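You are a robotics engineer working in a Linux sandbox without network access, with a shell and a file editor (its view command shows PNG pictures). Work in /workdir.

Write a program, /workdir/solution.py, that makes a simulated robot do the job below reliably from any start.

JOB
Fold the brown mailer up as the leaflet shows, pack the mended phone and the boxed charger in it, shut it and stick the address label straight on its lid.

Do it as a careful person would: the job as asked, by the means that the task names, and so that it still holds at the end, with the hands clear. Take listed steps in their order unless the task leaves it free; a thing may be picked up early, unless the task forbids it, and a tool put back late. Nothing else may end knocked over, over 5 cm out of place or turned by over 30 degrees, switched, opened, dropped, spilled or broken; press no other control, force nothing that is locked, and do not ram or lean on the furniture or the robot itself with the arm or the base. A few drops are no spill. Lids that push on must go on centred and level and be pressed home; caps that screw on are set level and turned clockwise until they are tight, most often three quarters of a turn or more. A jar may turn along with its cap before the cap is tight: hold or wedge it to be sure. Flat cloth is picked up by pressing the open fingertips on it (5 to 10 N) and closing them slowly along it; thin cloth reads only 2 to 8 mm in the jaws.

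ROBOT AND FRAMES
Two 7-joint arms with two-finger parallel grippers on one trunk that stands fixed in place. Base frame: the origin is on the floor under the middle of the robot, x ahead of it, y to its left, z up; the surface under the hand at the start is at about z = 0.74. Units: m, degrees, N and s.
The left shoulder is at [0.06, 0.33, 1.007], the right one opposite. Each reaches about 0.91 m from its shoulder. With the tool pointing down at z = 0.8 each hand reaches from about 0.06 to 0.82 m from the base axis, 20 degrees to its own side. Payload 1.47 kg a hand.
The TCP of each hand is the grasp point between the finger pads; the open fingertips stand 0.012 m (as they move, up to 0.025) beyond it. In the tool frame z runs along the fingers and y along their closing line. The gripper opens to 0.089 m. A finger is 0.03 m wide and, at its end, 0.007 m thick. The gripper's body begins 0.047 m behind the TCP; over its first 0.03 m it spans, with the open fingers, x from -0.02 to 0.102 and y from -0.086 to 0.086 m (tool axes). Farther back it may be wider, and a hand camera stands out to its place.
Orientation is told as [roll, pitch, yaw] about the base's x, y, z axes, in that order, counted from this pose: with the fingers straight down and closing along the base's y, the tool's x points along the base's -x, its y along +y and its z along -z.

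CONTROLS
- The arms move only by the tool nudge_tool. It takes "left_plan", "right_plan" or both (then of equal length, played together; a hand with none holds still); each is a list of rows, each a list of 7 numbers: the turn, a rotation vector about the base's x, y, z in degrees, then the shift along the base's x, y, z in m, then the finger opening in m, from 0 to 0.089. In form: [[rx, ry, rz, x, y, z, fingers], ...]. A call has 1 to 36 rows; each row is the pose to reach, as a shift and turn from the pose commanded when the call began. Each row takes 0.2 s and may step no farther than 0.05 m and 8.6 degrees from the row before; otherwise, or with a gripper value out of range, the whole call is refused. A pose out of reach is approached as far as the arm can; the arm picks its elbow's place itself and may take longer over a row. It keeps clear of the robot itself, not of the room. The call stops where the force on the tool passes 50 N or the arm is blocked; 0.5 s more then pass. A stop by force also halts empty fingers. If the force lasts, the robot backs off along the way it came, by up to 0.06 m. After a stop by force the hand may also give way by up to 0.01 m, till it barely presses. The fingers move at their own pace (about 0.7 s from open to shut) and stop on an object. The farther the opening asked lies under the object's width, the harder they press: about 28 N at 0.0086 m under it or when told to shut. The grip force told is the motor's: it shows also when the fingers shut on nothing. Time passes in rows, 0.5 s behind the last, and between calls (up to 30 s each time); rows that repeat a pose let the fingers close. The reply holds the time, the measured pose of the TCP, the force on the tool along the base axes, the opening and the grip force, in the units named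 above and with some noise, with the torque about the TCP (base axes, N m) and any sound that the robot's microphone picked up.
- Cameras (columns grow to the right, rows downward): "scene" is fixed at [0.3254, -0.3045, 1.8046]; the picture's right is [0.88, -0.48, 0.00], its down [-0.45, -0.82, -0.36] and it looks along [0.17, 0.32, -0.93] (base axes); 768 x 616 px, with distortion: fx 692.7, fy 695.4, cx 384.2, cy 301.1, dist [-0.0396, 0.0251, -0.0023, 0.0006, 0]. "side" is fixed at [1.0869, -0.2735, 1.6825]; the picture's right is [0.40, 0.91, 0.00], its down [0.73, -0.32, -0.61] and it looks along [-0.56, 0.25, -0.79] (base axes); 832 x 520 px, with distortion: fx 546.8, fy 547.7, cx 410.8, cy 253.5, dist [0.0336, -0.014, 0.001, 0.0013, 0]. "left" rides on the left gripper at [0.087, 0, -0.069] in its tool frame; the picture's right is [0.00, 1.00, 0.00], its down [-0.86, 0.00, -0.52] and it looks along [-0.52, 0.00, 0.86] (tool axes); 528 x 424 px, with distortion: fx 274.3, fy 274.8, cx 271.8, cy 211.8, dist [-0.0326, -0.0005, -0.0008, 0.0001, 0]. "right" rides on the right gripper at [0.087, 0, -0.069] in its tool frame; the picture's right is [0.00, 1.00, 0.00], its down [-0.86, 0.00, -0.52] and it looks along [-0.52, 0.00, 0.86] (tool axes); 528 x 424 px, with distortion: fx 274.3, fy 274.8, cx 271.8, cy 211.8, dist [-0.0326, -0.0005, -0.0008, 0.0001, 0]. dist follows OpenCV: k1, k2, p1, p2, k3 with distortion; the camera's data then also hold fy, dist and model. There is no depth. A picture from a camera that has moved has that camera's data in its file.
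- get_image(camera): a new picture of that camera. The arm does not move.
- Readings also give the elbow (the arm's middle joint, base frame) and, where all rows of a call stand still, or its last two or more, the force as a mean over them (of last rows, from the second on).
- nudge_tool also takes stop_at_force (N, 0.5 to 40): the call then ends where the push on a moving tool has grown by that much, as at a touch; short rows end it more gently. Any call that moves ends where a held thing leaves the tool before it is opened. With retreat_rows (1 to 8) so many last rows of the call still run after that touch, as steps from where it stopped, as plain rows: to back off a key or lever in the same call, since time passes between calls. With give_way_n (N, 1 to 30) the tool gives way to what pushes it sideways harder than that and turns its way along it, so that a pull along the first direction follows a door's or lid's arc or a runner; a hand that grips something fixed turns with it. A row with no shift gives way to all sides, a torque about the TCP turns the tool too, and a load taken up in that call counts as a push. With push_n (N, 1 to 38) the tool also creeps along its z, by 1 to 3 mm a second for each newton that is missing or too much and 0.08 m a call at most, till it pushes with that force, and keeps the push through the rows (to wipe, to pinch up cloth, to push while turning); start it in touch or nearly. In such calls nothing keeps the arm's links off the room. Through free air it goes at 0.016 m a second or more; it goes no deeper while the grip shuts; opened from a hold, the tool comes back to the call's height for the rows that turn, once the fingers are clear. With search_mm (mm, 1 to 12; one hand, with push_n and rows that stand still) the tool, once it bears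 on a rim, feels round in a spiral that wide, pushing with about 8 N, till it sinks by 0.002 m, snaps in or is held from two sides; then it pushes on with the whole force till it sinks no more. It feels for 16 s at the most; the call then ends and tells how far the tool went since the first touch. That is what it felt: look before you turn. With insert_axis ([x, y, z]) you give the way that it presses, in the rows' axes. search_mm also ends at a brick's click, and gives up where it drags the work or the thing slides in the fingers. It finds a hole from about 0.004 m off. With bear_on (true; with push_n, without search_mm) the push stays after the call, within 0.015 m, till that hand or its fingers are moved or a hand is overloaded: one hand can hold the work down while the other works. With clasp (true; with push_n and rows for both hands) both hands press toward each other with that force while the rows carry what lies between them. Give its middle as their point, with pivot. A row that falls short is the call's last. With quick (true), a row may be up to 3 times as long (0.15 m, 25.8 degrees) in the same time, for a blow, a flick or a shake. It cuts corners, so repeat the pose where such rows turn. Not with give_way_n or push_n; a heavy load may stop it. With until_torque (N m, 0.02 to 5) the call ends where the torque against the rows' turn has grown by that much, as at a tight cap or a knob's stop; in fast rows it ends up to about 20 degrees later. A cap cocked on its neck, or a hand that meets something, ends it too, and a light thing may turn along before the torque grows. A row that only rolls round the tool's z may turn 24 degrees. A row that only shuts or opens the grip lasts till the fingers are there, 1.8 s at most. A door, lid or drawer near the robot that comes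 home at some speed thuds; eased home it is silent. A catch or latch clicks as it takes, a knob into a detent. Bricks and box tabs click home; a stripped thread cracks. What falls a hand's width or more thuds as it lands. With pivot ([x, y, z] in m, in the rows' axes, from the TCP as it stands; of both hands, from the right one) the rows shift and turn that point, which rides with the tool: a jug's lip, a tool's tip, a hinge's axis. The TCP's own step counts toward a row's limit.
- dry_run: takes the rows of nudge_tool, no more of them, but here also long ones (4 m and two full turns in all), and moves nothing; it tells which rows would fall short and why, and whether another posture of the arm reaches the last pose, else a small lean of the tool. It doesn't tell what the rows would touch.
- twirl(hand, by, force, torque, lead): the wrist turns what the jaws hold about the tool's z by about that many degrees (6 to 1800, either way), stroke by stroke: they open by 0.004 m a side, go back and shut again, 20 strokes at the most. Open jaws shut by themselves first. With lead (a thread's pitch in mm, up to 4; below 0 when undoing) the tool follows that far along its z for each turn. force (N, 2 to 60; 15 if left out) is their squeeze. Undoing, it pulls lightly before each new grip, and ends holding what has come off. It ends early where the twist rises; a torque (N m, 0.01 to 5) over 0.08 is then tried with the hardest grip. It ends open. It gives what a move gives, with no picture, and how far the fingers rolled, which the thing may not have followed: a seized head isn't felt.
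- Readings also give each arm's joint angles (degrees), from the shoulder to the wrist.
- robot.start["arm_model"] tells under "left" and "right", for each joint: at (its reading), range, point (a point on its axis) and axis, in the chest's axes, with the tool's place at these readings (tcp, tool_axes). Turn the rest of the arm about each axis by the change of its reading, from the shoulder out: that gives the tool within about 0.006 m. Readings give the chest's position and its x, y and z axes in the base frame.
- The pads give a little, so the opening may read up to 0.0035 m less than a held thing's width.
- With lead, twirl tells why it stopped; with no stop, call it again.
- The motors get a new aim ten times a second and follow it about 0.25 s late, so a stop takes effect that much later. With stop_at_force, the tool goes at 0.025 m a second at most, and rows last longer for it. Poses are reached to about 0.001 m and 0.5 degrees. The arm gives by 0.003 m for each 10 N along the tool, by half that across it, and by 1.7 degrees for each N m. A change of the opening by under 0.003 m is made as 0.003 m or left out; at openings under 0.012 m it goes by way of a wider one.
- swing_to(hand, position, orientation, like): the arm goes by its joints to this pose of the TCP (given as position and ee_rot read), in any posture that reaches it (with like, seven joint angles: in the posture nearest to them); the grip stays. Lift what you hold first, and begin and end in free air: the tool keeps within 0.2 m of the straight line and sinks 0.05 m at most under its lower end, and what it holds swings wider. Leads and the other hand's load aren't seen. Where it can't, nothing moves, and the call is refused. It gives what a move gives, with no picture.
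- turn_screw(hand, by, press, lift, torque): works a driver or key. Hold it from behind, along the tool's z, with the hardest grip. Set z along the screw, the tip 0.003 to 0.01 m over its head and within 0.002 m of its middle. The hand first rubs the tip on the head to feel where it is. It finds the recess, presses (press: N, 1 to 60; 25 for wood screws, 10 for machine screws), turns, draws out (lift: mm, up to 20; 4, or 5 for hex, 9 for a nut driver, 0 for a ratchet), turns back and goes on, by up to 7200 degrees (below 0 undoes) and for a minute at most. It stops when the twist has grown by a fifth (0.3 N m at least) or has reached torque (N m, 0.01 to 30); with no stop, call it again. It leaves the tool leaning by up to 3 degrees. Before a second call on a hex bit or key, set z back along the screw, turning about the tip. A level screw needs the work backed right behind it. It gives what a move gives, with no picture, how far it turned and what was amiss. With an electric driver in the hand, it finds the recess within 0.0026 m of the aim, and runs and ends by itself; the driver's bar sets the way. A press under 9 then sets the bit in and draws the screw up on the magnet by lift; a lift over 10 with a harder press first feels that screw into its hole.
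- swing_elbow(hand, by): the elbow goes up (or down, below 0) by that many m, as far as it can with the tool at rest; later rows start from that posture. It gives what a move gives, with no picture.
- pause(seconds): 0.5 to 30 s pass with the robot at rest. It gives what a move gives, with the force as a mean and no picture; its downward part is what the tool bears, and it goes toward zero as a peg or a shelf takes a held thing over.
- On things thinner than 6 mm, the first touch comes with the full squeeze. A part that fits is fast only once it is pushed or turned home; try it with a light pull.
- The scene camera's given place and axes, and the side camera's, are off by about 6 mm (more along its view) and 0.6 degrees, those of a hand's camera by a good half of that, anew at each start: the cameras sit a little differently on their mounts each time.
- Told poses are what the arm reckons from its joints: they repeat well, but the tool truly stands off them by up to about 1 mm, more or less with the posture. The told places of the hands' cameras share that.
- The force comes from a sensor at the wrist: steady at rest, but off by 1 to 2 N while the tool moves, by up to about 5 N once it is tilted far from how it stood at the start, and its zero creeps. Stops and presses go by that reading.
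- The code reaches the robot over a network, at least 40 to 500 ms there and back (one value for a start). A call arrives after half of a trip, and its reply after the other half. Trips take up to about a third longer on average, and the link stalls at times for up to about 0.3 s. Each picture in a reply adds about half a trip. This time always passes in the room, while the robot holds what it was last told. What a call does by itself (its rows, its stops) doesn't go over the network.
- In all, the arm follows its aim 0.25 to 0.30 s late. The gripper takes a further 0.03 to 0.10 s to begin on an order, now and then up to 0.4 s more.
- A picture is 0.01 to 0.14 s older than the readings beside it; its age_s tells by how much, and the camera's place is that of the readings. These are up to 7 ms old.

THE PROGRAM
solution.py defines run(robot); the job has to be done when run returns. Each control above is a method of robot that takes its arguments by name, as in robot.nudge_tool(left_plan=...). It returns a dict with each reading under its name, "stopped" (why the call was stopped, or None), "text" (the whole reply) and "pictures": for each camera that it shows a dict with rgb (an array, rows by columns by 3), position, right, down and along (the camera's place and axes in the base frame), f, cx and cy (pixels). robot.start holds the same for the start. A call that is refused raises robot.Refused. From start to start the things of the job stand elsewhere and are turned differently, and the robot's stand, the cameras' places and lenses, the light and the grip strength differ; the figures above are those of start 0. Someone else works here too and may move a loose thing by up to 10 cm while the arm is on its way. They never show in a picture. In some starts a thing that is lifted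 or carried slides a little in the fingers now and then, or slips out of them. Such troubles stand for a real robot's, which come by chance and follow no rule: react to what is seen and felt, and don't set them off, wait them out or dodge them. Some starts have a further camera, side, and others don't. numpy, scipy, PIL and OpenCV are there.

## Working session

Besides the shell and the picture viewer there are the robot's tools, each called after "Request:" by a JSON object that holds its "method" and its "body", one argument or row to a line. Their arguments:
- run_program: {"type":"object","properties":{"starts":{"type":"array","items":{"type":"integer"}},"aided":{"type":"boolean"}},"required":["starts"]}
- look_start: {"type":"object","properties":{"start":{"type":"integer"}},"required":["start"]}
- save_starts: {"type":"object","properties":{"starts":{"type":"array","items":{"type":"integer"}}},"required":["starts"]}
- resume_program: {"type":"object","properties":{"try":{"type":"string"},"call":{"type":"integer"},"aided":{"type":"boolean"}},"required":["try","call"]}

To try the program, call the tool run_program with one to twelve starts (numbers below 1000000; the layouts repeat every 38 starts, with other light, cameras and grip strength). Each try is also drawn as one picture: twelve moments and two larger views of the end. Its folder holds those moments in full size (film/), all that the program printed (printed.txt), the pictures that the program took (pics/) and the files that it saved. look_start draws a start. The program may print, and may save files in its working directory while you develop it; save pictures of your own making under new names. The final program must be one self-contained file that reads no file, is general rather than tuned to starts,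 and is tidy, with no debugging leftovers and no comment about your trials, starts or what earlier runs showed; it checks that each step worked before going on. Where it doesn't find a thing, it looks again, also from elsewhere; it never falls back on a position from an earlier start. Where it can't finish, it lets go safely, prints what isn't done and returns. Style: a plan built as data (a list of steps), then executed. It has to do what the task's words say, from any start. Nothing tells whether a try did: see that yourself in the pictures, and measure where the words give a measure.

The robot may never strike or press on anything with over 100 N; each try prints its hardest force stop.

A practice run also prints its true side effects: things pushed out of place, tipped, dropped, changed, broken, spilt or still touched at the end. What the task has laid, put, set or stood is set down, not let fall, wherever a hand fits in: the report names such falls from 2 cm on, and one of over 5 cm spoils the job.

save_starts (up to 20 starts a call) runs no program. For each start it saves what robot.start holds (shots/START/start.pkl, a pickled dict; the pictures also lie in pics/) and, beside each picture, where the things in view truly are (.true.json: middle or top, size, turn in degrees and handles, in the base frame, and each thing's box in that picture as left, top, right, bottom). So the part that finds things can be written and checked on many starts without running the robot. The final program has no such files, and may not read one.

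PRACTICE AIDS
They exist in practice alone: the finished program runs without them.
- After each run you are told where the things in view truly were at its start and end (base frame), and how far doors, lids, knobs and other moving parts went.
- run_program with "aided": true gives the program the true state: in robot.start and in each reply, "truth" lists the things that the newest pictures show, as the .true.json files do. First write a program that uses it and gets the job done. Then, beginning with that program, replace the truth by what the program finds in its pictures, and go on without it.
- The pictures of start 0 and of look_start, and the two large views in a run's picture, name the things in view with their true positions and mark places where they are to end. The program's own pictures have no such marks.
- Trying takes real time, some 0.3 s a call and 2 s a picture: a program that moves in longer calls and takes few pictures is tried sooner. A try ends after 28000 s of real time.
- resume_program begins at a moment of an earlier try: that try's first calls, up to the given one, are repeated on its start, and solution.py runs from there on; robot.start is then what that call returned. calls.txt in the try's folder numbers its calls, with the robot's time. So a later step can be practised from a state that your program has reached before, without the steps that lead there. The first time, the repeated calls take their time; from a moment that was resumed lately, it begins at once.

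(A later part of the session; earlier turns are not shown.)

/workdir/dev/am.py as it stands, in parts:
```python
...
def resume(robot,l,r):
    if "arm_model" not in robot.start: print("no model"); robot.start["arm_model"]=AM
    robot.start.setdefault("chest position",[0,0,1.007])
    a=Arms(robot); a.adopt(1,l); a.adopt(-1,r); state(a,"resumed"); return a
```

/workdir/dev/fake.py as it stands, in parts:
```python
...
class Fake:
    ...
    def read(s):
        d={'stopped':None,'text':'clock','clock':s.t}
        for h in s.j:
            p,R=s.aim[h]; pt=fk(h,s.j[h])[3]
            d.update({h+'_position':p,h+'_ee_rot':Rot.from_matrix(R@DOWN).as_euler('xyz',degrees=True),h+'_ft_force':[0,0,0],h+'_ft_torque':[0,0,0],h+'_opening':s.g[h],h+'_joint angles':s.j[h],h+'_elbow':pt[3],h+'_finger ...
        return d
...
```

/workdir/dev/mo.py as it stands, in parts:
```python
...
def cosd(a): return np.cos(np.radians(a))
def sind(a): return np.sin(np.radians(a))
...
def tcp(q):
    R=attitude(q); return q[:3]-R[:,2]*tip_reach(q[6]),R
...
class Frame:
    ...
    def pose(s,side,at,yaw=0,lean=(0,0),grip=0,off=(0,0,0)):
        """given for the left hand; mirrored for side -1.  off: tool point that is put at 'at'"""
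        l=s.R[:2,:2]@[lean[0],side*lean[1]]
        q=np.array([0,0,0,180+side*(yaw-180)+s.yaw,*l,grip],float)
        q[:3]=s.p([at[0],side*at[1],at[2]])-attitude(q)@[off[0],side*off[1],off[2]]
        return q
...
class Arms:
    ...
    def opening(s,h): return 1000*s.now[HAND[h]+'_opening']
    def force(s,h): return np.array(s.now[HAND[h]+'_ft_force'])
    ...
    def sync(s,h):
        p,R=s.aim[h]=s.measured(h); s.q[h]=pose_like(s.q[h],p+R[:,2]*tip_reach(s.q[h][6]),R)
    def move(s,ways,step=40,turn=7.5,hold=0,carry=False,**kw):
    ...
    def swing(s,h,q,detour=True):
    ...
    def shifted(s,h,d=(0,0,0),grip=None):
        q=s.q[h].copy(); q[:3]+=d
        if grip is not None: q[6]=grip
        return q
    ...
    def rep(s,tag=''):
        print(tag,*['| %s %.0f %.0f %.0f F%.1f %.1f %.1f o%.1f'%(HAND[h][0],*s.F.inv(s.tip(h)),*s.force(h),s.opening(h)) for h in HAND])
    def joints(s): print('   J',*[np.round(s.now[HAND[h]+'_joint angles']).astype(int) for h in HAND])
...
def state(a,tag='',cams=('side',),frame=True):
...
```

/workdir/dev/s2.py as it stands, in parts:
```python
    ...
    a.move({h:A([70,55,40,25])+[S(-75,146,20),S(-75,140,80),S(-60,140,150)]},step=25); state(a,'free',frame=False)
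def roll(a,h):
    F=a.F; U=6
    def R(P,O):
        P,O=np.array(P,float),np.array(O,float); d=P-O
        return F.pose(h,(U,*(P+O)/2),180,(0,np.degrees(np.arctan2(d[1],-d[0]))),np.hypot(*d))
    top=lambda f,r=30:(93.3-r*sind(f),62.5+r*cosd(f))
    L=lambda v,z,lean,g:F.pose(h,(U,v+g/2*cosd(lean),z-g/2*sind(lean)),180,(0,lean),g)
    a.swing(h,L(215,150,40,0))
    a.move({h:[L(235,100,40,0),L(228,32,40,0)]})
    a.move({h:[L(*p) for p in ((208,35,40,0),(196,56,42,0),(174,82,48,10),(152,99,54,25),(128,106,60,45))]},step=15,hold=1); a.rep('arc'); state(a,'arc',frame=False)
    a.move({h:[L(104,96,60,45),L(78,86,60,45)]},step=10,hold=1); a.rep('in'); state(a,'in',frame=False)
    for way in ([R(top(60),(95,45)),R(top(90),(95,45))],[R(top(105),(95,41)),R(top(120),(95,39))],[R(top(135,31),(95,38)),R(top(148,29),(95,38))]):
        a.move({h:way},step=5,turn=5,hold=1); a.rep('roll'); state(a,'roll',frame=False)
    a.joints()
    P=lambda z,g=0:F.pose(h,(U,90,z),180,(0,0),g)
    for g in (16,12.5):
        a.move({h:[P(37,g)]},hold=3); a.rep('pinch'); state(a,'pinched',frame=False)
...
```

Request:
{"method": "resume_program", "body": {
  "try": "058_start5",
  "call": 176,
  "aided": true
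}}

```text
start 5: the program ran to its end; ended at 309 s after 17 calls; force stops 0; side effects: post box right dust is still touched; post box left back ear is still touched; post box left front ear is still touched; post box lid is still touched; picture: runs/061_start5/film.png
truly, at the start (base frame, m): brown mailer middle [0.543, 0.072, 0.741], turned -89.0 degrees; mended phone middle [0.687, -0.282, 0.754], turned 139.0 degrees; brown mailer inside top [0.547, 0.072, 0.743], turned -89.0 degrees; boxed charger middle [0.764, -0.194, 0.756], turned 139.0 degrees; address label middle [0.672, 0.381, 0.815], turned -55.0 degrees; brown mailer left front ear middle [0.461, 0.183, 0.741], turned to -0.0 degrees (shut 90.0, open 0.0); brown mailer front wall middle [0.461, 0.071, 0.741], turned to 0.0 degrees (shut 90.0, open 0.0); brown mailer left outer wall middle [0.541, 0.196, 0.741], turned to -0.0 degrees (shut 90.0, open 0.0); brown mailer left wall top middle [0.541, 0.229, 0.741], turned to -0.0 degrees (shut 90.0, open 0.0); brown mailer left inner wall middle [0.54, 0.262, 0.741], turned to -0.0 degrees (shut 90.0, open 0.0); brown mailer left back ear middle [0.622, 0.185, 0.741], turned to 0.0 degrees (shut 90.0, open 0.0); brown mailer right front ear middle [0.463, -0.042, 0.741], turned to -0.0 degrees (shut 90.0, open 0.0); brown mailer back wall middle [0.625, 0.073, 0.741], turned to -0.0 degrees (shut 90.0, open 0.0); brown mailer right outer wall middle [0.544, -0.052, 0.741], turned to -0.0 degrees (shut 90.0, open 0.0); brown mailer right wall top middle [0.544, -0.086, 0.741], turned to -0.0 degrees (shut 90.0, open 0.0); brown mailer left lid wing middle [0.704, 0.178, 0.741], turned to 0.0 degrees (shut 90.0, open 0.0)
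truly, at the end (base frame, m): brown mailer middle [0.458, -0.007, 0.743], turned -92.0 degrees; mended phone middle [0.687, -0.282, 0.754], turned 139.0 degrees; boxed charger middle [0.764, -0.194, 0.756], turned 139.0 degrees; address label middle [0.672, 0.381, 0.815], turned -55.0 degrees; brown mailer right outer wall middle [0.455, -0.1, 0.775], turned to 89.6 degrees (shut 90.0, open 0.0); brown mailer right inner wall middle [0.455, -0.093, 0.775], turned to 84.7 degrees (shut 90.0, open 0.0); brown mailer right wall top middle [0.455, -0.096, 0.805], turned to 94.7 degrees (shut 90.0, open 0.0); brown mailer left front ear middle [0.433, 0.081, 0.77], turned to 97.5 degrees (shut 90.0, open 0.0); brown mailer left back ear middle [0.492, 0.082, 0.771], turned to 91.0 degrees (shut 90.0, open 0.0); brown mailer right back ear middle [0.485, -0.098, 0.775], turned to 89.4 degrees (shut 90.0, open 0.0); brown mailer left outer wall middle [0.463, 0.113, 0.756], turned to 29.3 degrees (shut 90.0, open 0.0); brown mailer left wall top middle [0.464, 0.143, 0.772], turned to 0.2 degrees (shut 90.0, open 0.0); brown mailer left lid wing middle [0.521, 0.097, 0.852], turned to -1.4 degrees (shut 90.0, open 0.0); brown mailer left inner wall middle [0.466, 0.172, 0.788], turned to -0.0 degrees (shut 90.0, open 0.0); brown mailer front wall middle [0.408, -0.005, 0.773], turned to 91.3 degrees (shut 90.0, open 0.0); brown mailer back wall middle [0.511, -0.009, 0.774], turned to 87.8 degrees (shut 90.0, open 0.0)
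truly, parts that move: brown mailer left front ear turns from 90 (shut) to 0 (open) degrees: -0 at the start, -0 to 98.9 on the way, 97.5 at the end; brown mailer front wall turns from 90 (shut) to 0 (open) degrees: 0 at the start, 0 to 91.4 on the way, 91.3 at the end; brown mailer left outer wall turns from 90 (shut) to 0 (open) degrees: -0 at the start, -0 to 29.3 on the way, 29.3 at the end; brown mailer left wall top turns from 90 (shut) to 0 (open) degrees: -0 at the start, -0 to 0.2 on the way, 0.2 at the end; brown mailer left inner wall turns from 90 (shut) to 0 (open) degrees: -0 at the start, -0 to -0 on the way, -0 at the end; brown mailer left back ear turns from 90 (shut) to 0 (open) degrees: 0 at the start, 0 to 92.4 on the way, 91 at the end; brown mailer right front ear turns from 90 (shut) to 0 (open) degrees: -0 at the start, -0 to -0 on the way, -0 at the end; brown mailer back wall turns from 90 (shut) to 0 (open) degrees: -0 at the start, -0 to 87.8 on the way, 87.8 at the end
## resumed [0.458, -0.005, 0.741] -92.0 0 F=91 B=88 lfe=99 lbe=92 rbe=90 lo=29 ro=90 rt=68 ri=111
z18 v87 | l -1 83 41 F-1.1 2.0 24.3 o17.1 | r -15 -124 19 F-1.0 2.9 -1.4 o88.9
      {'ro': 90.0, 'rt': 68.3, 'ri': 111.7}
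z14 v92 | l -1 83 41 F-2.5 3.3 26.8 o17.5 | r -14 -124 20 F-0.1 6.5 1.2 o89.2
     at [ 23. 258.  66.] df [0.9 3.6 2.6] {'ro': 90.0, 'rt': 68.3, 'ri': 111.7}
z4 v94 | l -1 82 41 F-1.6 1.7 26.0 o17.5 | r -12 -125 15 F-1.1 5.9 9.3 o89.2
     at [ 21. -38.  66.] df [-0.1  3.  10.7] {'ro': 90.0, 'rt': 68.9, 'ri': 111.1}
z-3 v94 | l -1 82 41 F-1.4 2.0 25.6 o17.5 | r -11 -125 10 F-1.7 5.0 14.1 o89.2
     at [ 16. -70.  66.] df [-0.7  2.1 15.5] {'ro': 90.0, 'rt': 69.2, 'ri': 110.8}
z-9 v94 | l -1 82 41 F-1.0 1.5 25.7 o17.1 | r -10 -124 9 F-5.5 1.6 25.4 o88.9
     at [ -1. -91.  66.] df [-4.5 -1.3 26.8] {'ro': 89.9, 'rt': 70.4, 'ri': 109.4}
  note: ['heard: click']
z-15 v94 | l -1 82 41 F-0.6 1.7 25.3 o17.5 | r -10 -123 7 F-7.6 1.2 31.7 o88.9
     at [-12. -94.  66.] df [-6.6 -1.7 33.1] {'ro': 89.5, 'rt': 94.8, 'ri': 84.8}
z-15 v90 | l -1 82 41 F-0.8 1.6 25.2 o17.5 | r -10 -121 5 F-7.3 0.2 33.3 o88.9
     at [-16. -99.  66.] df [-6.3 -2.7 34.7] {'ro': 89.6, 'rt': 94.9, 'ri': 84.7}
back | l -1 83 41 F-1.5 2.6 26.4 o17.5 | r -14 -112 22 F0.1 -3.6 0.2 o88.9
     at [ 27. -61.  66.] df [ 1.1 -6.5  1.6] {'ro': 89.6, 'rt': 94.7, 'ri': 84.7}
```

```bash
cd /workdir
sed -n 177,193p runs/061_start5/calls.txt | tr '\n' ';'
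python3 - <<'E'
s=open('/workdir/dev/s2.py').read()
i=s.index('def roll'); j=s.index('def run')
new='''def unsquare(a,h):
    F=a.F; a.sync(h)
    a.move({h:[a.shifted(h,(0,0,30)),F.pose(h,(-10,90,100),270,grip=16),F.pose(h,(-25,110,160),270),F.pose(h,(-20,200,200),270)]},step=25)
def roll(a,h):
    F=a.F; U=6
    def R(P,O):
        P,O=np.array(P,float),np.array(O,float); d=P-O
        return F.pose(h,(U,*(P+O)/2),180,(0,np.degrees(np.arctan2(d[1],-d[0]))),np.hypot(*d))
    top=lambda f,r=30:(93.3-r*sind(f),62.5+r*cosd(f))
    L=lambda v,z,lean,g:F.pose(h,(U,v+g/2*cosd(lean),z-g/2*sind(lean)),180,(0,lean),g)
    a.swing(h,L(215,150,40,0)); state(a,'entry',frame=False)
    a.move({h:[L(235,100,40,0),L(228,32,40,0)]})
    a.move({h:[L(*p) for p in ((208,35,40,0),(196,56,42,0),(174,82,48,10),(152,99,54,25),(128,106,60,45),(104,96,60,45),(78,86,60,45))]},step=12,hold=1); a.rep('in'); state(a,'in',frame=False)
    a.move({h:[R(top(60),(95,45)),R(top(90),(95,45)),R(top(105),(95,41)),R(top(120),(95,39)),R(top(135,31),(95,38)),R(top(146,30),(95,38))]},step=6,turn=6,hold=1); a.rep('roll'); state(a,'roll',frame=False)
def lock(a,h):
    F=a.F
    C=lambda z,v,l=0,g=89,yaw=200,u=12:F.pose(h,(u,v,z),yaw,(0,l),g,off=(15,g/2,0))
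    a.move({h:[C(37,77,0,30,180,22),C(37,77,0,55,185,20),C(34,77),C(22,78,-3),C(18,87,-7),C(15,94,-8)]},step=7,turn=4,hold=2); a.rep('lead'); state(a,'lead',frame=False)
    a.move({h:[C(-16,95,-8)]},step=3,hold=2); a.rep('locked'); state(a,'locked',frame=False)
    a.move({h:[C(-4,88,-4)]},step=4,hold=1); a.rep('hold')
'''
open('/workdir/dev/s2.py','w').write(s[:i]+new+s[j:])
E
cat > dev/x.py <<'E'
def run(robot):
    a=resume(robot,270,200); F=a.F
    a.q[1][6]=16; a.q[-1][6]=89
    C=lambda h,z,v,l=0,g=89,yaw=200,u=12:F.pose(h,(u,v,z),yaw,(0,l),g,off=(15,g/2,0))
    a.q[-1]=C(-1,-15,94,-7); a.aim[-1]=tcp(a.q[-1])
    a.move({-1:[C(-1,-4,88,-4)]},step=4,hold=1); a.rep('hold')
    unsquare(a,1); state(a,'released',('side','scene')); roll(a,1); lock(a,1); a.joints()
E
dev/mk
```

```text
177 291.2 s get_image;178 293.6 s nudge_tool;179 293.7 s get_image;180 295.5 s nudge_tool;181 295.6 s get_image;182 298.0 s nudge_tool;183 298.0 s get_image;184 300.0 s nudge_tool;185 300.1 s get_image;186 301.9 s nudge_tool;187 301.9 s get_image;188 303.7 s nudge_tool;189 303.8 s get_image;190 305.4 s nudge_tool;191 305.4 s get_image;192 308.5 s nudge_tool;193 308.5 s get_image;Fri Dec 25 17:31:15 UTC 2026
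```

Request:
{"method": "resume_program", "body": {
  "try": "061_start5",
  "call": 189,
  "aided": true
}}

```text
start 5: the program crashed; ended at 328 s after 15 calls; force stops 1, the hardest at 51 N; side effects: post box left dust is still touched; post box right roll is still touched; post box left inner is still touched; picture: runs/062_start5/film.png
truly, at the start (base frame, m): brown mailer middle [0.543, 0.072, 0.741], turned -89.0 degrees; mended phone middle [0.687, -0.282, 0.754], turned 139.0 degrees; brown mailer inside top [0.547, 0.072, 0.743], turned -89.0 degrees; boxed charger middle [0.764, -0.194, 0.756], turned 139.0 degrees; address label middle [0.672, 0.381, 0.815], turned -55.0 degrees; brown mailer left front ear middle [0.461, 0.183, 0.741], turned to -0.0 degrees (shut 90.0, open 0.0); brown mailer front wall middle [0.461, 0.071, 0.741], turned to 0.0 degrees (shut 90.0, open 0.0); brown mailer left outer wall middle [0.541, 0.196, 0.741], turned to -0.0 degrees (shut 90.0, open 0.0); brown mailer left wall top middle [0.541, 0.229, 0.741], turned to -0.0 degrees (shut 90.0, open 0.0); brown mailer left inner wall middle [0.54, 0.262, 0.741], turned to -0.0 degrees (shut 90.0, open 0.0); brown mailer left back ear middle [0.622, 0.185, 0.741], turned to 0.0 degrees (shut 90.0, open 0.0); brown mailer right front ear middle [0.463, -0.042, 0.741], turned to -0.0 degrees (shut 90.0, open 0.0); brown mailer back wall middle [0.625, 0.073, 0.741], turned to -0.0 degrees (shut 90.0, open 0.0); brown mailer right outer wall middle [0.544, -0.052, 0.741], turned to -0.0 degrees (shut 90.0, open 0.0); brown mailer right wall top middle [0.544, -0.086, 0.741], turned to -0.0 degrees (shut 90.0, open 0.0); brown mailer left lid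 wing middle [0.704, 0.178, 0.741], turned to 0.0 degrees (shut 90.0, open 0.0)
truly, at the end (base frame, m): brown mailer middle [0.46, -0.005, 0.741], turned -91.0 degrees; mended phone middle [0.687, -0.282, 0.754], turned 139.0 degrees; boxed charger middle [0.764, -0.194, 0.756], turned 139.0 degrees; address label middle [0.672, 0.381, 0.815], turned -55.0 degrees; brown mailer left outer wall middle [0.461, 0.088, 0.772], turned to 89.0 degrees (shut 90.0, open 0.0); brown mailer left wall top middle [0.461, 0.085, 0.802], turned to 97.9 degrees (shut 90.0, open 0.0); brown mailer right outer wall middle [0.458, -0.099, 0.772], turned to 89.7 degrees (shut 90.0, open 0.0); brown mailer left inner wall middle [0.461, 0.071, 0.774], turned to 61.7 degrees (shut 90.0, open 0.0); brown mailer left front ear middle [0.432, 0.085, 0.771], turned to 89.4 degrees (shut 90.0, open 0.0); brown mailer right inner wall middle [0.458, -0.092, 0.772], turned to 84.8 degrees (shut 90.0, open 0.0); brown mailer left back ear middle [0.491, 0.084, 0.771], turned to 89.4 degrees (shut 90.0, open 0.0); brown mailer right back ear middle [0.488, -0.096, 0.771], turned to 89.5 degrees (shut 90.0, open 0.0); brown mailer right wall top middle [0.458, -0.095, 0.802], turned to 94.5 degrees (shut 90.0, open 0.0); brown mailer left lid wing middle [0.516, 0.098, 0.852], turned to 3.1 degrees (shut 90.0, open 0.0); brown mailer right lid wing middle [0.514, -0.111, 0.852], turned to -1.3 degrees (shut 90.0, open 0.0); brown mailer front wall middle [0.408, -0.005, 0.772], turned to 89.5 degrees (shut 90.0, open 0.0)
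truly, parts that move: brown mailer left front ear turns from 90 (shut) to 0 (open) degrees: -0 at the start, -0 to 98.9 on the way, 89.4 at the end; brown mailer front wall turns from 90 (shut) to 0 (open) degrees: 0 at the start, 0 to 91.4 on the way, 89.5 at the end; brown mailer left outer wall turns from 90 (shut) to 0 (open) degrees: -0 at the start, -0 to 90.4 on the way, 89 at the end; brown mailer left wall top turns from 90 (shut) to 0 (open) degrees: -0 at the start, -0 to 99.3 on the way, 97.9 at the end; brown mailer left inner wall turns from 90 (shut) to 0 (open) degrees: -0 at the start, -0 to 62.7 on the way, 61.7 at the end; brown mailer left back ear turns from 90 (shut) to 0 (open) degrees: 0 at the start, 0 to 92.4 on the way, 89.4 at the end; brown mailer right front ear turns from 90 (shut) to 0 (open) degrees: -0 at the start, -0 to 89.4 on the way, 89.4 at the end; brown mailer back wall turns from 90 (shut) to 0 (open) degrees: -0 at the start, -0 to 88.1 on the way, 87.9 at the end
## resumed [0.459, -0.007, 0.741] -92.0 0 F=91 B=88 lfe=98 lbe=92 rbe=89 lo=29 ro=90 rt=95 ri=85
hold | l -1 84 41 F-1.3 1.8 25.9 o17.5 | r -12 -120 6 F-0.5 -0.2 14.0 o88.9
## released [0.459, -0.007, 0.741] -92.0 0 F=90 B=88 lid=-2 lfe=85 rbe=89 ro=90 rt=95 ri=85
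  swing l 3.7s [  7   0 -11 133  46  62 -34] off11 err0.8 zmin150 lidzone 0 elb0.33 
## entry [0.459, -0.007, 0.741] -92.0 0 F=90 B=88 rfe=89 rbe=89 ro=90 rt=95 ri=85 rw=-2
in | l 6 91 67 F0.4 3.0 2.1 o44.8 | r -12 -120 6 F-1.4 0.2 14.5 o88.9
## in [0.459, -0.007, 0.741] -92.0 0 lfe=90 rfe=89 lbe=90 rbe=89 lo=90 lt=22 li=12 ro=90 rt=95 ri=85
roll | l 7 85 40 F-0.3 -0.2 4.4 o18.9 | r -12 -120 6 F-1.3 0.3 14.4 o88.9
## roll [0.459, -0.007, 0.741] -92.0 0 F=90 B=88 lfe=90 lbe=90 rbe=89 lo=90 lt=99 li=56 ro=90 rt=95 ri=85
lead | l -13 116 33 F-2.4 -15.1 17.6 o89.2 | r -12 -118 6 F0.9 4.9 12.6 o88.9
## lead [0.46, -0.005, 0.741] -92.0 0 F=90 lfe=89 lbe=89 rbe=89 lo=89 lt=98 li=63 ro=90 rt=95 ri=85 lw=4 rw=-3
  stopped: stopped in row 12 (left hand): the force on the tool passed its limit at 51 N (the readings are from after the stop); the commanded pose is now the measured one
Traceback (most recent call last):
  File "solution.py", line 297, in run
    unsquare(a,1); state(a,'released',('side','scene')); roll(a,1); lock(a,1); a.joints()
                                                                    ~~~~^^^^^
  File "solution.py", line 277, in lock
    a.move({h:[C(-16,95,-8)]},step=3,hold=2); a.rep('locked'); state(a,'locked',frame=False)
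    ~~~~~~^^^^^^^^^^^^^^^^^^^^^^^^^^^^^^^^^^
  File "solution.py", line 76, in move
    if 'blocked' in why or 'limit' in why: raise RuntimeError(why)
                                           ^^^^^^^^^^^^^^^^^^^^^^^
RuntimeError: stopped in row 12 (left hand): the force on the tool passed its limit at 51 N (the readings are from after the stop); the commanded pose is now the measured one
```

```bash
cd /workdir
sed -n 189,210p runs/062_start5/calls.txt | tr '\n' ';'
cat > dev/x.py <<'E'
def run(robot):
    a=resume(robot,180,200); h=1; F=a.F; U=12
    a.q[1][6]=a.opening(1); a.q[-1][6]=89
    def st(tag):
        a.rep(tag); state(a,'',('side',),frame=False); print('    ',{k:round(v,1) for k,v in a.A.items() if k in('lt','li','lo','F','B')})
    C=lambda z,v,l=0,g=89,yaw=200,u=U:F.pose(h,(u,v,z),yaw,(0,l),g,off=(15,g/2,0))
    a.move({h:[C(38,73,0,40,185,20),C(34,70,0,89),C(22,62,0),C(13,57,0)]},step=6,turn=4,hold=2); st('low')
    for z,v,l in ((13,68,0),(15,73,0),(18,78,-1),(20,83,-2),(21,88,-3),(21,93,-4)):
        a.move({h:[C(z,v,l)]},step=2,hold=2); st('z%d v%d'%(z,v))
        if abs(a.force(h)[1])>25: break
    a.move({h:[C(20,80),C(22,74)]},step=5,hold=3); st('back')
E
dev/mk
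```

```text
189 303.8 s get_image;190 303.9 s get_image;191 305.3 s nudge_tool;192 308.2 s nudge_tool;193 308.3 s get_image;194 308.3 s get_image;195 311.9 s swing_to;196 311.9 s get_image;197 313.3 s nudge_tool;198 317.5 s nudge_tool;199 317.6 s get_image;200 321.0 s nudge_tool;201 321.0 s get_image;202 324.6 s nudge_tool;203 324.7 s get_image;204 327.5 s nudge_tool;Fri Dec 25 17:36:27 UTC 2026
```

Request:
{"method": "resume_program", "body": {
  "try": "062_start5",
  "call": 201,
  "aided": true
}}

```text
start 5: the program ran to its end; ended at 338 s after 17 calls; force stops 0; side effects: post box right dust is still touched; post box left dust is still touched; post box right roll is still touched; post box right inner is still touched; post box left inner is still touched; picture: runs/063_start5/film.png
truly, at the start (base frame, m): brown mailer middle [0.543, 0.072, 0.741], turned -89.0 degrees; mended phone middle [0.687, -0.282, 0.754], turned 139.0 degrees; brown mailer inside top [0.547, 0.072, 0.743], turned -89.0 degrees; boxed charger middle [0.764, -0.194, 0.756], turned 139.0 degrees; address label middle [0.672, 0.381, 0.815], turned -55.0 degrees; brown mailer left front ear middle [0.461, 0.183, 0.741], turned to -0.0 degrees (shut 90.0, open 0.0); brown mailer front wall middle [0.461, 0.071, 0.741], turned to 0.0 degrees (shut 90.0, open 0.0); brown mailer left outer wall middle [0.541, 0.196, 0.741], turned to -0.0 degrees (shut 90.0, open 0.0); brown mailer left wall top middle [0.541, 0.229, 0.741], turned to -0.0 degrees (shut 90.0, open 0.0); brown mailer left inner wall middle [0.54, 0.262, 0.741], turned to -0.0 degrees (shut 90.0, open 0.0); brown mailer left back ear middle [0.622, 0.185, 0.741], turned to 0.0 degrees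 (shut 90.0, open 0.0); brown mailer right front ear middle [0.463, -0.042, 0.741], turned to -0.0 degrees (shut 90.0, open 0.0); brown mailer back wall middle [0.625, 0.073, 0.741], turned to -0.0 degrees (shut 90.0, open 0.0); brown mailer right outer wall middle [0.544, -0.052, 0.741], turned to -0.0 degrees (shut 90.0, open 0.0); brown mailer right wall top middle [0.544, -0.086, 0.741], turned to -0.0 degrees (shut 90.0, open 0.0); brown mailer left lid wing middle [0.704, 0.178, 0.741], turned to 0.0 degrees (shut 90.0, open 0.0)
truly, at the end (base frame, m): brown mailer middle [0.457, -0.004, 0.741], turned -90.0 degrees; mended phone middle [0.687, -0.282, 0.754], turned 139.0 degrees; boxed charger middle [0.764, -0.194, 0.756], turned 139.0 degrees; address label middle [0.672, 0.381, 0.815], turned -55.0 degrees; brown mailer left outer wall middle [0.457, 0.09, 0.772], turned to 89.0 degrees (shut 90.0, open 0.0); brown mailer left front ear middle [0.428, 0.086, 0.771], turned to 89.4 degrees (shut 90.0, open 0.0); brown mailer right outer wall middle [0.456, -0.098, 0.772], turned to 89.6 degrees (shut 90.0, open 0.0); brown mailer left wall top middle [0.457, 0.087, 0.802], turned to 96.6 degrees (shut 90.0, open 0.0); brown mailer left inner wall middle [0.457, 0.073, 0.774], turned to 64.1 degrees (shut 90.0, open 0.0); brown mailer right inner wall middle [0.456, -0.091, 0.772], turned to 84.6 degrees (shut 90.0, open 0.0); brown mailer left back ear middle [0.487, 0.086, 0.771], turned to 89.4 degrees (shut 90.0, open 0.0); brown mailer right back ear middle [0.486, -0.095, 0.771], turned to 89.4 degrees (shut 90.0, open 0.0); brown mailer right wall top middle [0.456, -0.094, 0.802], turned to 94.8 degrees (shut 90.0, open 0.0); brown mailer left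 lid wing middle [0.506, 0.1, 0.852], turned to 6.4 degrees (shut 90.0, open 0.0); brown mailer right lid wing middle [0.509, -0.109, 0.853], turned to -4.1 degrees (shut 90.0, open 0.0); brown mailer front wall middle [0.405, -0.004, 0.772], turned to 89.5 degrees (shut 90.0, open 0.0)
truly, parts that move: brown mailer left front ear turns from 90 (shut) to 0 (open) degrees: -0 at the start, -0 to 98.4 on the way, 89.4 at the end; brown mailer front wall turns from 90 (shut) to 0 (open) degrees: 0 at the start, 0 to 91.3 on the way, 89.5 at the end; brown mailer left outer wall turns from 90 (shut) to 0 (open) degrees: -0 at the start, -0 to 90.4 on the way, 89 at the end; brown mailer left wall top turns from 90 (shut) to 0 (open) degrees: -0 at the start, -0 to 99.3 on the way, 96.6 at the end; brown mailer left inner wall turns from 90 (shut) to 0 (open) degrees: -0 at the start, -0 to 65.1 on the way, 64.1 at the end; brown mailer left back ear turns from 90 (shut) to 0 (open) degrees: 0 at the start, 0 to 92.1 on the way, 89.4 at the end; brown mailer right front ear turns from 90 (shut) to 0 (open) degrees: -0 at the start, -0 to -0 on the way, -0 at the end; brown mailer back wall turns from 90 (shut) to 0 (open) degrees: -0 at the start, -0 to 88.6 on the way, 88.6 at the end
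## resumed [0.459, -0.007, 0.741] -92.0 0 F=90 B=88 lfe=90 lbe=90 rbe=89 lo=90 lt=99 li=56 ro=90 rt=95 ri=85
low | l -7 99 26 F1.0 12.1 26.3 o88.9 | r -12 -120 6 F-0.6 0.1 13.9 o88.9
     {'F': 89.5, 'B': 88.6, 'lo': 88.7, 'lt': 97.8, 'li': 47.3}
z13 v68 | l -8 103 26 F0.9 2.1 25.1 o88.9 | r -12 -120 6 F-0.8 0.2 14.0 o88.9
     {'F': 89.5, 'lo': 88.8, 'lt': 98.1, 'li': 51.1}
z15 v73 | l -10 105 27 F0.6 -2.1 21.9 o88.9 | r -12 -120 6 F-0.9 0.2 14.0 o88.9
     {'F': 89.5, 'lo': 88.8, 'lt': 98.1, 'li': 53.1}
z18 v78 | l -12 111 26 F2.1 -4.9 12.9 o88.9 | r -12 -120 6 F-1.2 0.4 14.2 o88.9
     {'F': 89.5, 'lo': 89.0, 'lt': 98.2, 'li': 62.4}
z20 v83 | l -13 113 27 F1.5 -9.8 8.7 o89.2 | r -12 -119 6 F-0.7 2.3 14.0 o88.9
     {'F': 89.5, 'lo': 89.0, 'lt': 97.7, 'li': 63.2}
z21 v88 | l -15 116 28 F0.1 -12.5 6.9 o89.2 | r -12 -117 6 F-0.2 5.5 12.9 o88.9
     {'F': 89.5, 'lo': 89.0, 'lt': 97.0, 'li': 64.1}
z21 v93 | l -16 118 28 F-0.8 -15.6 7.7 o89.2 | r -12 -116 7 F0.3 8.8 11.9 o89.2
     {'F': 89.5, 'lo': 89.0, 'lt': 96.3, 'li': 65.1}
back | l -16 113 24 F0.1 2.2 7.7 o88.9 | r -12 -118 6 F0.0 5.4 12.3 o89.2
     {'F': 89.5, 'lo': 89.0, 'lt': 96.6, 'li': 64.1}
```

```bash
cd /workdir; cat > dev/x.py <<'E'
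def run(robot):
    a=resume(robot,180,200); h=1; F=a.F; U=12
    a.q[1][6]=a.opening(1); a.q[-1][6]=89
    def st(tag):
        a.rep(tag); state(a,'',('side',),frame=False); print('    ',{k:round(v,1) for k,v in a.A.items() if k in('lt','li','lo')})
    C=lambda z,v,l=0,g=89,yaw=200,u=U:F.pose(h,(u,v,z),yaw,(0,l),g,off=(15,g/2,0))
    a.move({h:[C(38,75,0,40,185,20),C(34,72,0,89),C(29,70,0)]},step=6,turn=4,hold=2); st('low')
    for z,v,l in ((30,75,0),(33,80,0),(36,85,0),(38,90,0),(39,95,0),(39,100,0),(36,104,0)):
        a.move({h:[C(z,v,l)]},step=2,hold=2); st('z%d v%d'%(z,v))
        if abs(a.force(h)[1])>25: break
    a.move({h:[C(32,80),C(32,74)]},step=5,hold=3); st('back')
E
dev/mk
```

```text
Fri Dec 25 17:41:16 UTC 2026
```

Request:
{"method": "resume_program", "body": {
  "try": "062_start5",
  "call": 201,
  "aided": true
}}

```text
start 5: the program ran to its end; ended at 338 s after 19 calls; force stops 0; side effects: post box right dust is still touched; post box left dust is still touched; post box right roll is still touched; post box right inner is still touched; post box left inner is still touched; picture: runs/064_start5/film.png
truly, at the start (base frame, m): brown mailer middle [0.543, 0.072, 0.741], turned -89.0 degrees; mended phone middle [0.687, -0.282, 0.754], turned 139.0 degrees; brown mailer inside top [0.547, 0.072, 0.743], turned -89.0 degrees; boxed charger middle [0.764, -0.194, 0.756], turned 139.0 degrees; address label middle [0.672, 0.381, 0.815], turned -55.0 degrees; brown mailer left front ear middle [0.461, 0.183, 0.741], turned to -0.0 degrees (shut 90.0, open 0.0); brown mailer front wall middle [0.461, 0.071, 0.741], turned to 0.0 degrees (shut 90.0, open 0.0); brown mailer left outer wall middle [0.541, 0.196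, 0.741], turned to -0.0 degrees (shut 90.0, open 0.0); brown mailer left wall top middle [0.541, 0.229, 0.741], turned to -0.0 degrees (shut 90.0, open 0.0); brown mailer left inner wall middle [0.54, 0.262, 0.741], turned to -0.0 degrees (shut 90.0, open 0.0); brown mailer left back ear middle [0.622, 0.185, 0.741], turned to 0.0 degrees (shut 90.0, open 0.0); brown mailer right front ear middle [0.463, -0.042, 0.741], turned to -0.0 degrees (shut 90.0, open 0.0); brown mailer back wall middle [0.625, 0.073, 0.741], turned to -0.0 degrees (shut 90.0, open 0.0); brown mailer right outer wall middle [0.544, -0.052, 0.741], turned to -0.0 degrees (shut 90.0, open 0.0); brown mailer right wall top middle [0.544, -0.086, 0.741], turned to -0.0 degrees (shut 90.0, open 0.0); brown mailer left lid wing middle [0.704, 0.178, 0.741], turned to 0.0 degrees (shut 90.0, open 0.0)
truly, at the end (base frame, m): brown mailer middle [0.458, -0.005, 0.742], turned -91.0 degrees; mended phone middle [0.687, -0.282, 0.754], turned 139.0 degrees; boxed charger middle [0.764, -0.194, 0.756], turned 139.0 degrees; address label middle [0.672, 0.381, 0.815], turned -55.0 degrees; brown mailer left outer wall middle [0.46, 0.089, 0.773], turned to 89.0 degrees (shut 90.0, open 0.0); brown mailer left wall top middle [0.46, 0.086, 0.803], turned to 95.0 degrees (shut 90.0, open 0.0); brown mailer right outer wall middle [0.457, -0.099, 0.772], turned to 89.6 degrees (shut 90.0, open 0.0); brown mailer right inner wall middle [0.457, -0.091, 0.772], turned to 84.6 degrees (shut 90.0, open 0.0); brown mailer left inner wall middle [0.46, 0.071, 0.775], turned to 64.0 degrees (shut 90.0, open 0.0); brown mailer right back ear middle [0.486, -0.096, 0.771], turned to 89.4 degrees (shut 90.0,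 open 0.0); brown mailer right wall top middle [0.457, -0.095, 0.802], turned to 94.7 degrees (shut 90.0, open 0.0); brown mailer left lid wing middle [0.515, 0.098, 0.853], turned to 1.7 degrees (shut 90.0, open 0.0); brown mailer right lid wing middle [0.512, -0.111, 0.852], turned to -2.3 degrees (shut 90.0, open 0.0); brown mailer front wall middle [0.407, -0.004, 0.772], turned to 89.5 degrees (shut 90.0, open 0.0); brown mailer back wall middle [0.511, -0.006, 0.772], turned to 88.4 degrees (shut 90.0, open 0.0); brown mailer lid middle [0.513, -0.006, 0.853], turned to -0.2 degrees (shut 90.0, open 0.0)
truly, parts that move: brown mailer left front ear turns from 90 (shut) to 0 (open) degrees: -0 at the start, -0 to -0 on the way, -0 at the end; brown mailer front wall turns from 90 (shut) to 0 (open) degrees: 0 at the start, 0 to 89.5 on the way, 89.5 at the end; brown mailer left outer wall turns from 90 (shut) to 0 (open) degrees: -0 at the start, -0 to 90.2 on the way, 89 at the end; brown mailer left wall top turns from 90 (shut) to 0 (open) degrees: -0 at the start, -0 to 99.3 on the way, 95 at the end; brown mailer left inner wall turns from 90 (shut) to 0 (open) degrees: -0 at the start, -0 to 67.7 on the way, 64 at the end; brown mailer left back ear turns from 90 (shut) to 0 (open) degrees: 0 at the start, 0 to 89.7 on the way, 89.4 at the end; brown mailer right front ear turns from 90 (shut) to 0 (open) degrees: -0 at the start, -0 to -0 on the way, -0 at the end; brown mailer back wall turns from 90 (shut) to 0 (open) degrees: -0 at the start, -0 to 88.4 on the way, 88.4 at the end
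## resumed [0.459, -0.007, 0.741] -92.0 0 F=90 B=88 lbe=90 rbe=89 lo=90 lt=99 li=56 ro=90 rt=95 rw=-2
low | l -15 107 32 F0.2 -0.1 8.9 o88.9 | r -12 -120 6 F-0.9 0.3 14.3 o88.9
     {'lo': 88.8, 'lt': 98.1, 'li': 52.3}
z30 v75 | l -16 112 31 F0.1 -0.8 5.0 o88.9 | r -12 -120 6 F-1.2 0.5 14.4 o88.9
     {'lo': 89.0, 'lt': 98.4, 'li': 60.7}
z33 v80 | l -18 114 31 F0.2 -5.9 -0.1 o88.9 | r -12 -120 6 F-0.7 1.1 14.2 o88.9
     {'lo': 89.0, 'lt': 98.1, 'li': 62.6}
z36 v85 | l -19 117 34 F-1.2 -9.4 -0.5 o88.9 | r -12 -117 6 F0.0 5.4 12.9 o89.2
     {'lo': 89.0, 'lt': 97.9, 'li': 62.9}
z38 v90 | l -20 120 36 F-1.2 -12.6 -1.5 o89.2 | r -12 -115 6 F0.7 9.1 11.3 o88.9
     {'lo': 89.0, 'lt': 97.4, 'li': 63.5}
z39 v95 | l -20 123 37 F-2.2 -16.2 -1.5 o89.2 | r -12 -113 6 F1.3 13.2 10.4 o89.2
     {'lo': 89.0, 'lt': 96.6, 'li': 64.7}
z39 v100 | l -20 126 38 F-2.8 -18.6 -1.6 o89.2 | r -12 -111 6 F1.9 16.9 9.3 o89.2
     {'lo': 89.0, 'lt': 95.5, 'li': 66.2}
z36 v104 | l -20 128 36 F-3.3 -21.9 -0.3 o89.2 | r -12 -110 6 F2.7 19.3 8.1 o89.2
     {'lo': 89.0, 'lt': 94.3, 'li': 67.7}
back | l -17 113 31 F0.4 2.3 3.2 o88.9 | r -11 -119 6 F-0.1 3.5 12.8 o88.9
     {'lo': 89.0, 'lt': 95.0, 'li': 64.0}
```

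```bash
cd /workdir
tail -32 runs/046_start5/printed.txt | cut -c1-160; tail -22 runs/046_start5/calls.txt | tr '\n' ';'
```

```text
ear | l -4 58 3 F-0.7 -0.7 13.2 o44.8 | r 31 -63 19 F-0.4 -0.6 0.5 o0.0
## ear [0.46, -0.007, 0.741] -90.0 0 F=67 B=71 lfe=78 rfe=95 lbe=78 rbe=150 lo=36
## free [0.46, -0.007, 0.741] -90.0 0 F=67 B=71 lfe=78 lbe=78 rbe=78 lo=36
  swing r 5.2s [ 39 -16   2 158 -79  39  97] off3 err1.2 zmin67 lidzone 0 elb0.35 
flap | l -3 63 3 F1.8 4.7 15.1 o44.8 | r -47 -109 30 F-2.8 -10.4 1.4 o0.0
## flap [0.462, 0.0, 0.742] -90.0 1 F=68 B=71 lfe=78 rfe=85 lbe=78 rbe=85 lo=36 ro=80
   J [  28   22    6  126   -6   32 -133] [ 40   8   9 150 -92  44 122]
## free [0.462, 0.0, 0.741] -89.0 0 F=68 B=71 lfe=78 rfe=84 lbe=78 lo=36
  swing l 6.0s [ 14 -10   5 128   1  62 108] off5 err0.3 zmin180 lidzone 0 elb0.33 
## over [0.46, -0.001, 0.741] -89.0 0 F=68 lfe=78 rfe=84 rbe=78 ro=38
touch | l 0 94 58 F0.3 0.6 9.3 o91.4 | r -74 -150 140 F-0.1 -0.2 0.2 o0.0
## touch [0.46, -0.001, 0.742] -89.0 0 F=78 B=76 lid=-2 lfe=80 rfe=84 lbe=79 lo=36
closed | l -2 93 51 F-0.3 1.2 7.2 o51.1 | r -74 -150 140 F0.1 -0.1 0.2 o0.0
## closed [0.46, -0.001, 0.741] -89.0 0 F=88 B=83 lid=-3 lfe=83 lbe=79 lo=34
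closed | l -2 92 50 F-0.3 2.1 6.9 o38.5 | r -74 -149 140 F0.0 -0.1 0.1 o0.0
## closed [0.46, -0.001, 0.741] -89.0 0 F=90 B=84 lid=-3 lfe=85 lbe=81 lo=31
in | l -1 84 49 F-0.4 3.0 9.1 o38.8 | r -74 -149 140 F0.1 -0.2 0.2 o0.0
## square [0.459, -0.002, 0.741] -90.0 0 F=90 B=84 lid=-3 lfe=96 lbe=88 lo=31
  swing r 3.5s [  0  -1  -7 136  51  64 -39] off7 err0.2 zmin89 lidzone 0 elb0.37 
in | l -5 86 44 F-0.4 0.3 0.4 o40.3 | r 2 -86 65 F0.5 -0.4 -0.2 o44.4
## in [0.46, 0.106, 0.743] -90.0 1 F=77 B=80 lfe=85 rfe=84 lbe=78 rbe=78 ro=45
roll | l -5 86 44 F-0.3 0.3 0.8 o40.3 | r 2 -79 54 F0.0 -0.1 0.0 o35.7
## roll [0.463, 0.141, 0.741] -91.0 0 F=77 B=79 lfe=84 rfe=84 lbe=78 rbe=77 ro=33
roll | l -5 86 44 F-0.5 0.4 0.5 o40.3 | r 2 -81 43 F0.1 -0.2 0.1 o28.0
## roll [0.465, 0.152, 0.741] -92.0 0 F=77 B=79 lfe=84 rfe=84 rbe=77 ro=28
roll | l -5 86 44 F-0.3 0.3 0.7 o40.3 | r 2 -87 38 F0.1 -0.5 0.3 o17.1
## roll [0.465, 0.152, 0.741] -92.0 0 F=77 B=79 lfe=84 rfe=84 rbe=77 ro=28
   J [ 24  14   8 129  -3  37 125] [ 37  15  -6 128   2  37  29]
pinch | l -5 86 44 F-0.3 0.4 0.6 o40.3 | r 2 -90 37 F-0.1 -0.4 0.2 o17.1
## pinched [0.465, 0.152, 0.741] -92.0 0 F=77 B=79 lfe=84 rfe=84 rbe=77 ro=28
pinch | l -5 86 44 F-0.3 0.4 0.5 o40.3 | r 2 -90 37 F0.0 -0.3 0.1 o11.9
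## pinched [0.465, 0.152, 0.741] -92.0 0 F=77 B=79 lfe=84 rfe=84 rbe=77 ro=28
134 250.3 s nudge_tool;135 250.3 s get_image;136 252.2 s nudge_tool;137 252.2 s get_image;138 253.7 s nudge_tool;139 253.7 s get_image;140 255.7 s nudge_tool;141 255.8 s get_image;142 259.2 s swing_to;143 260.8 s nudge_tool;144 264.3 s nudge_tool;145 264.4 s get_image;146 266.8 s nudge_tool;147 266.9 s get_image;148 268.8 s nudge_tool;149 268.8 s get_image;150 270.6 s nudge_tool;151 270.7 s get_image;152 272.1 s nudge_tool;153 272.1 s get_image;154 273.8 s nudge_tool;155 273.8 s get_image;
```

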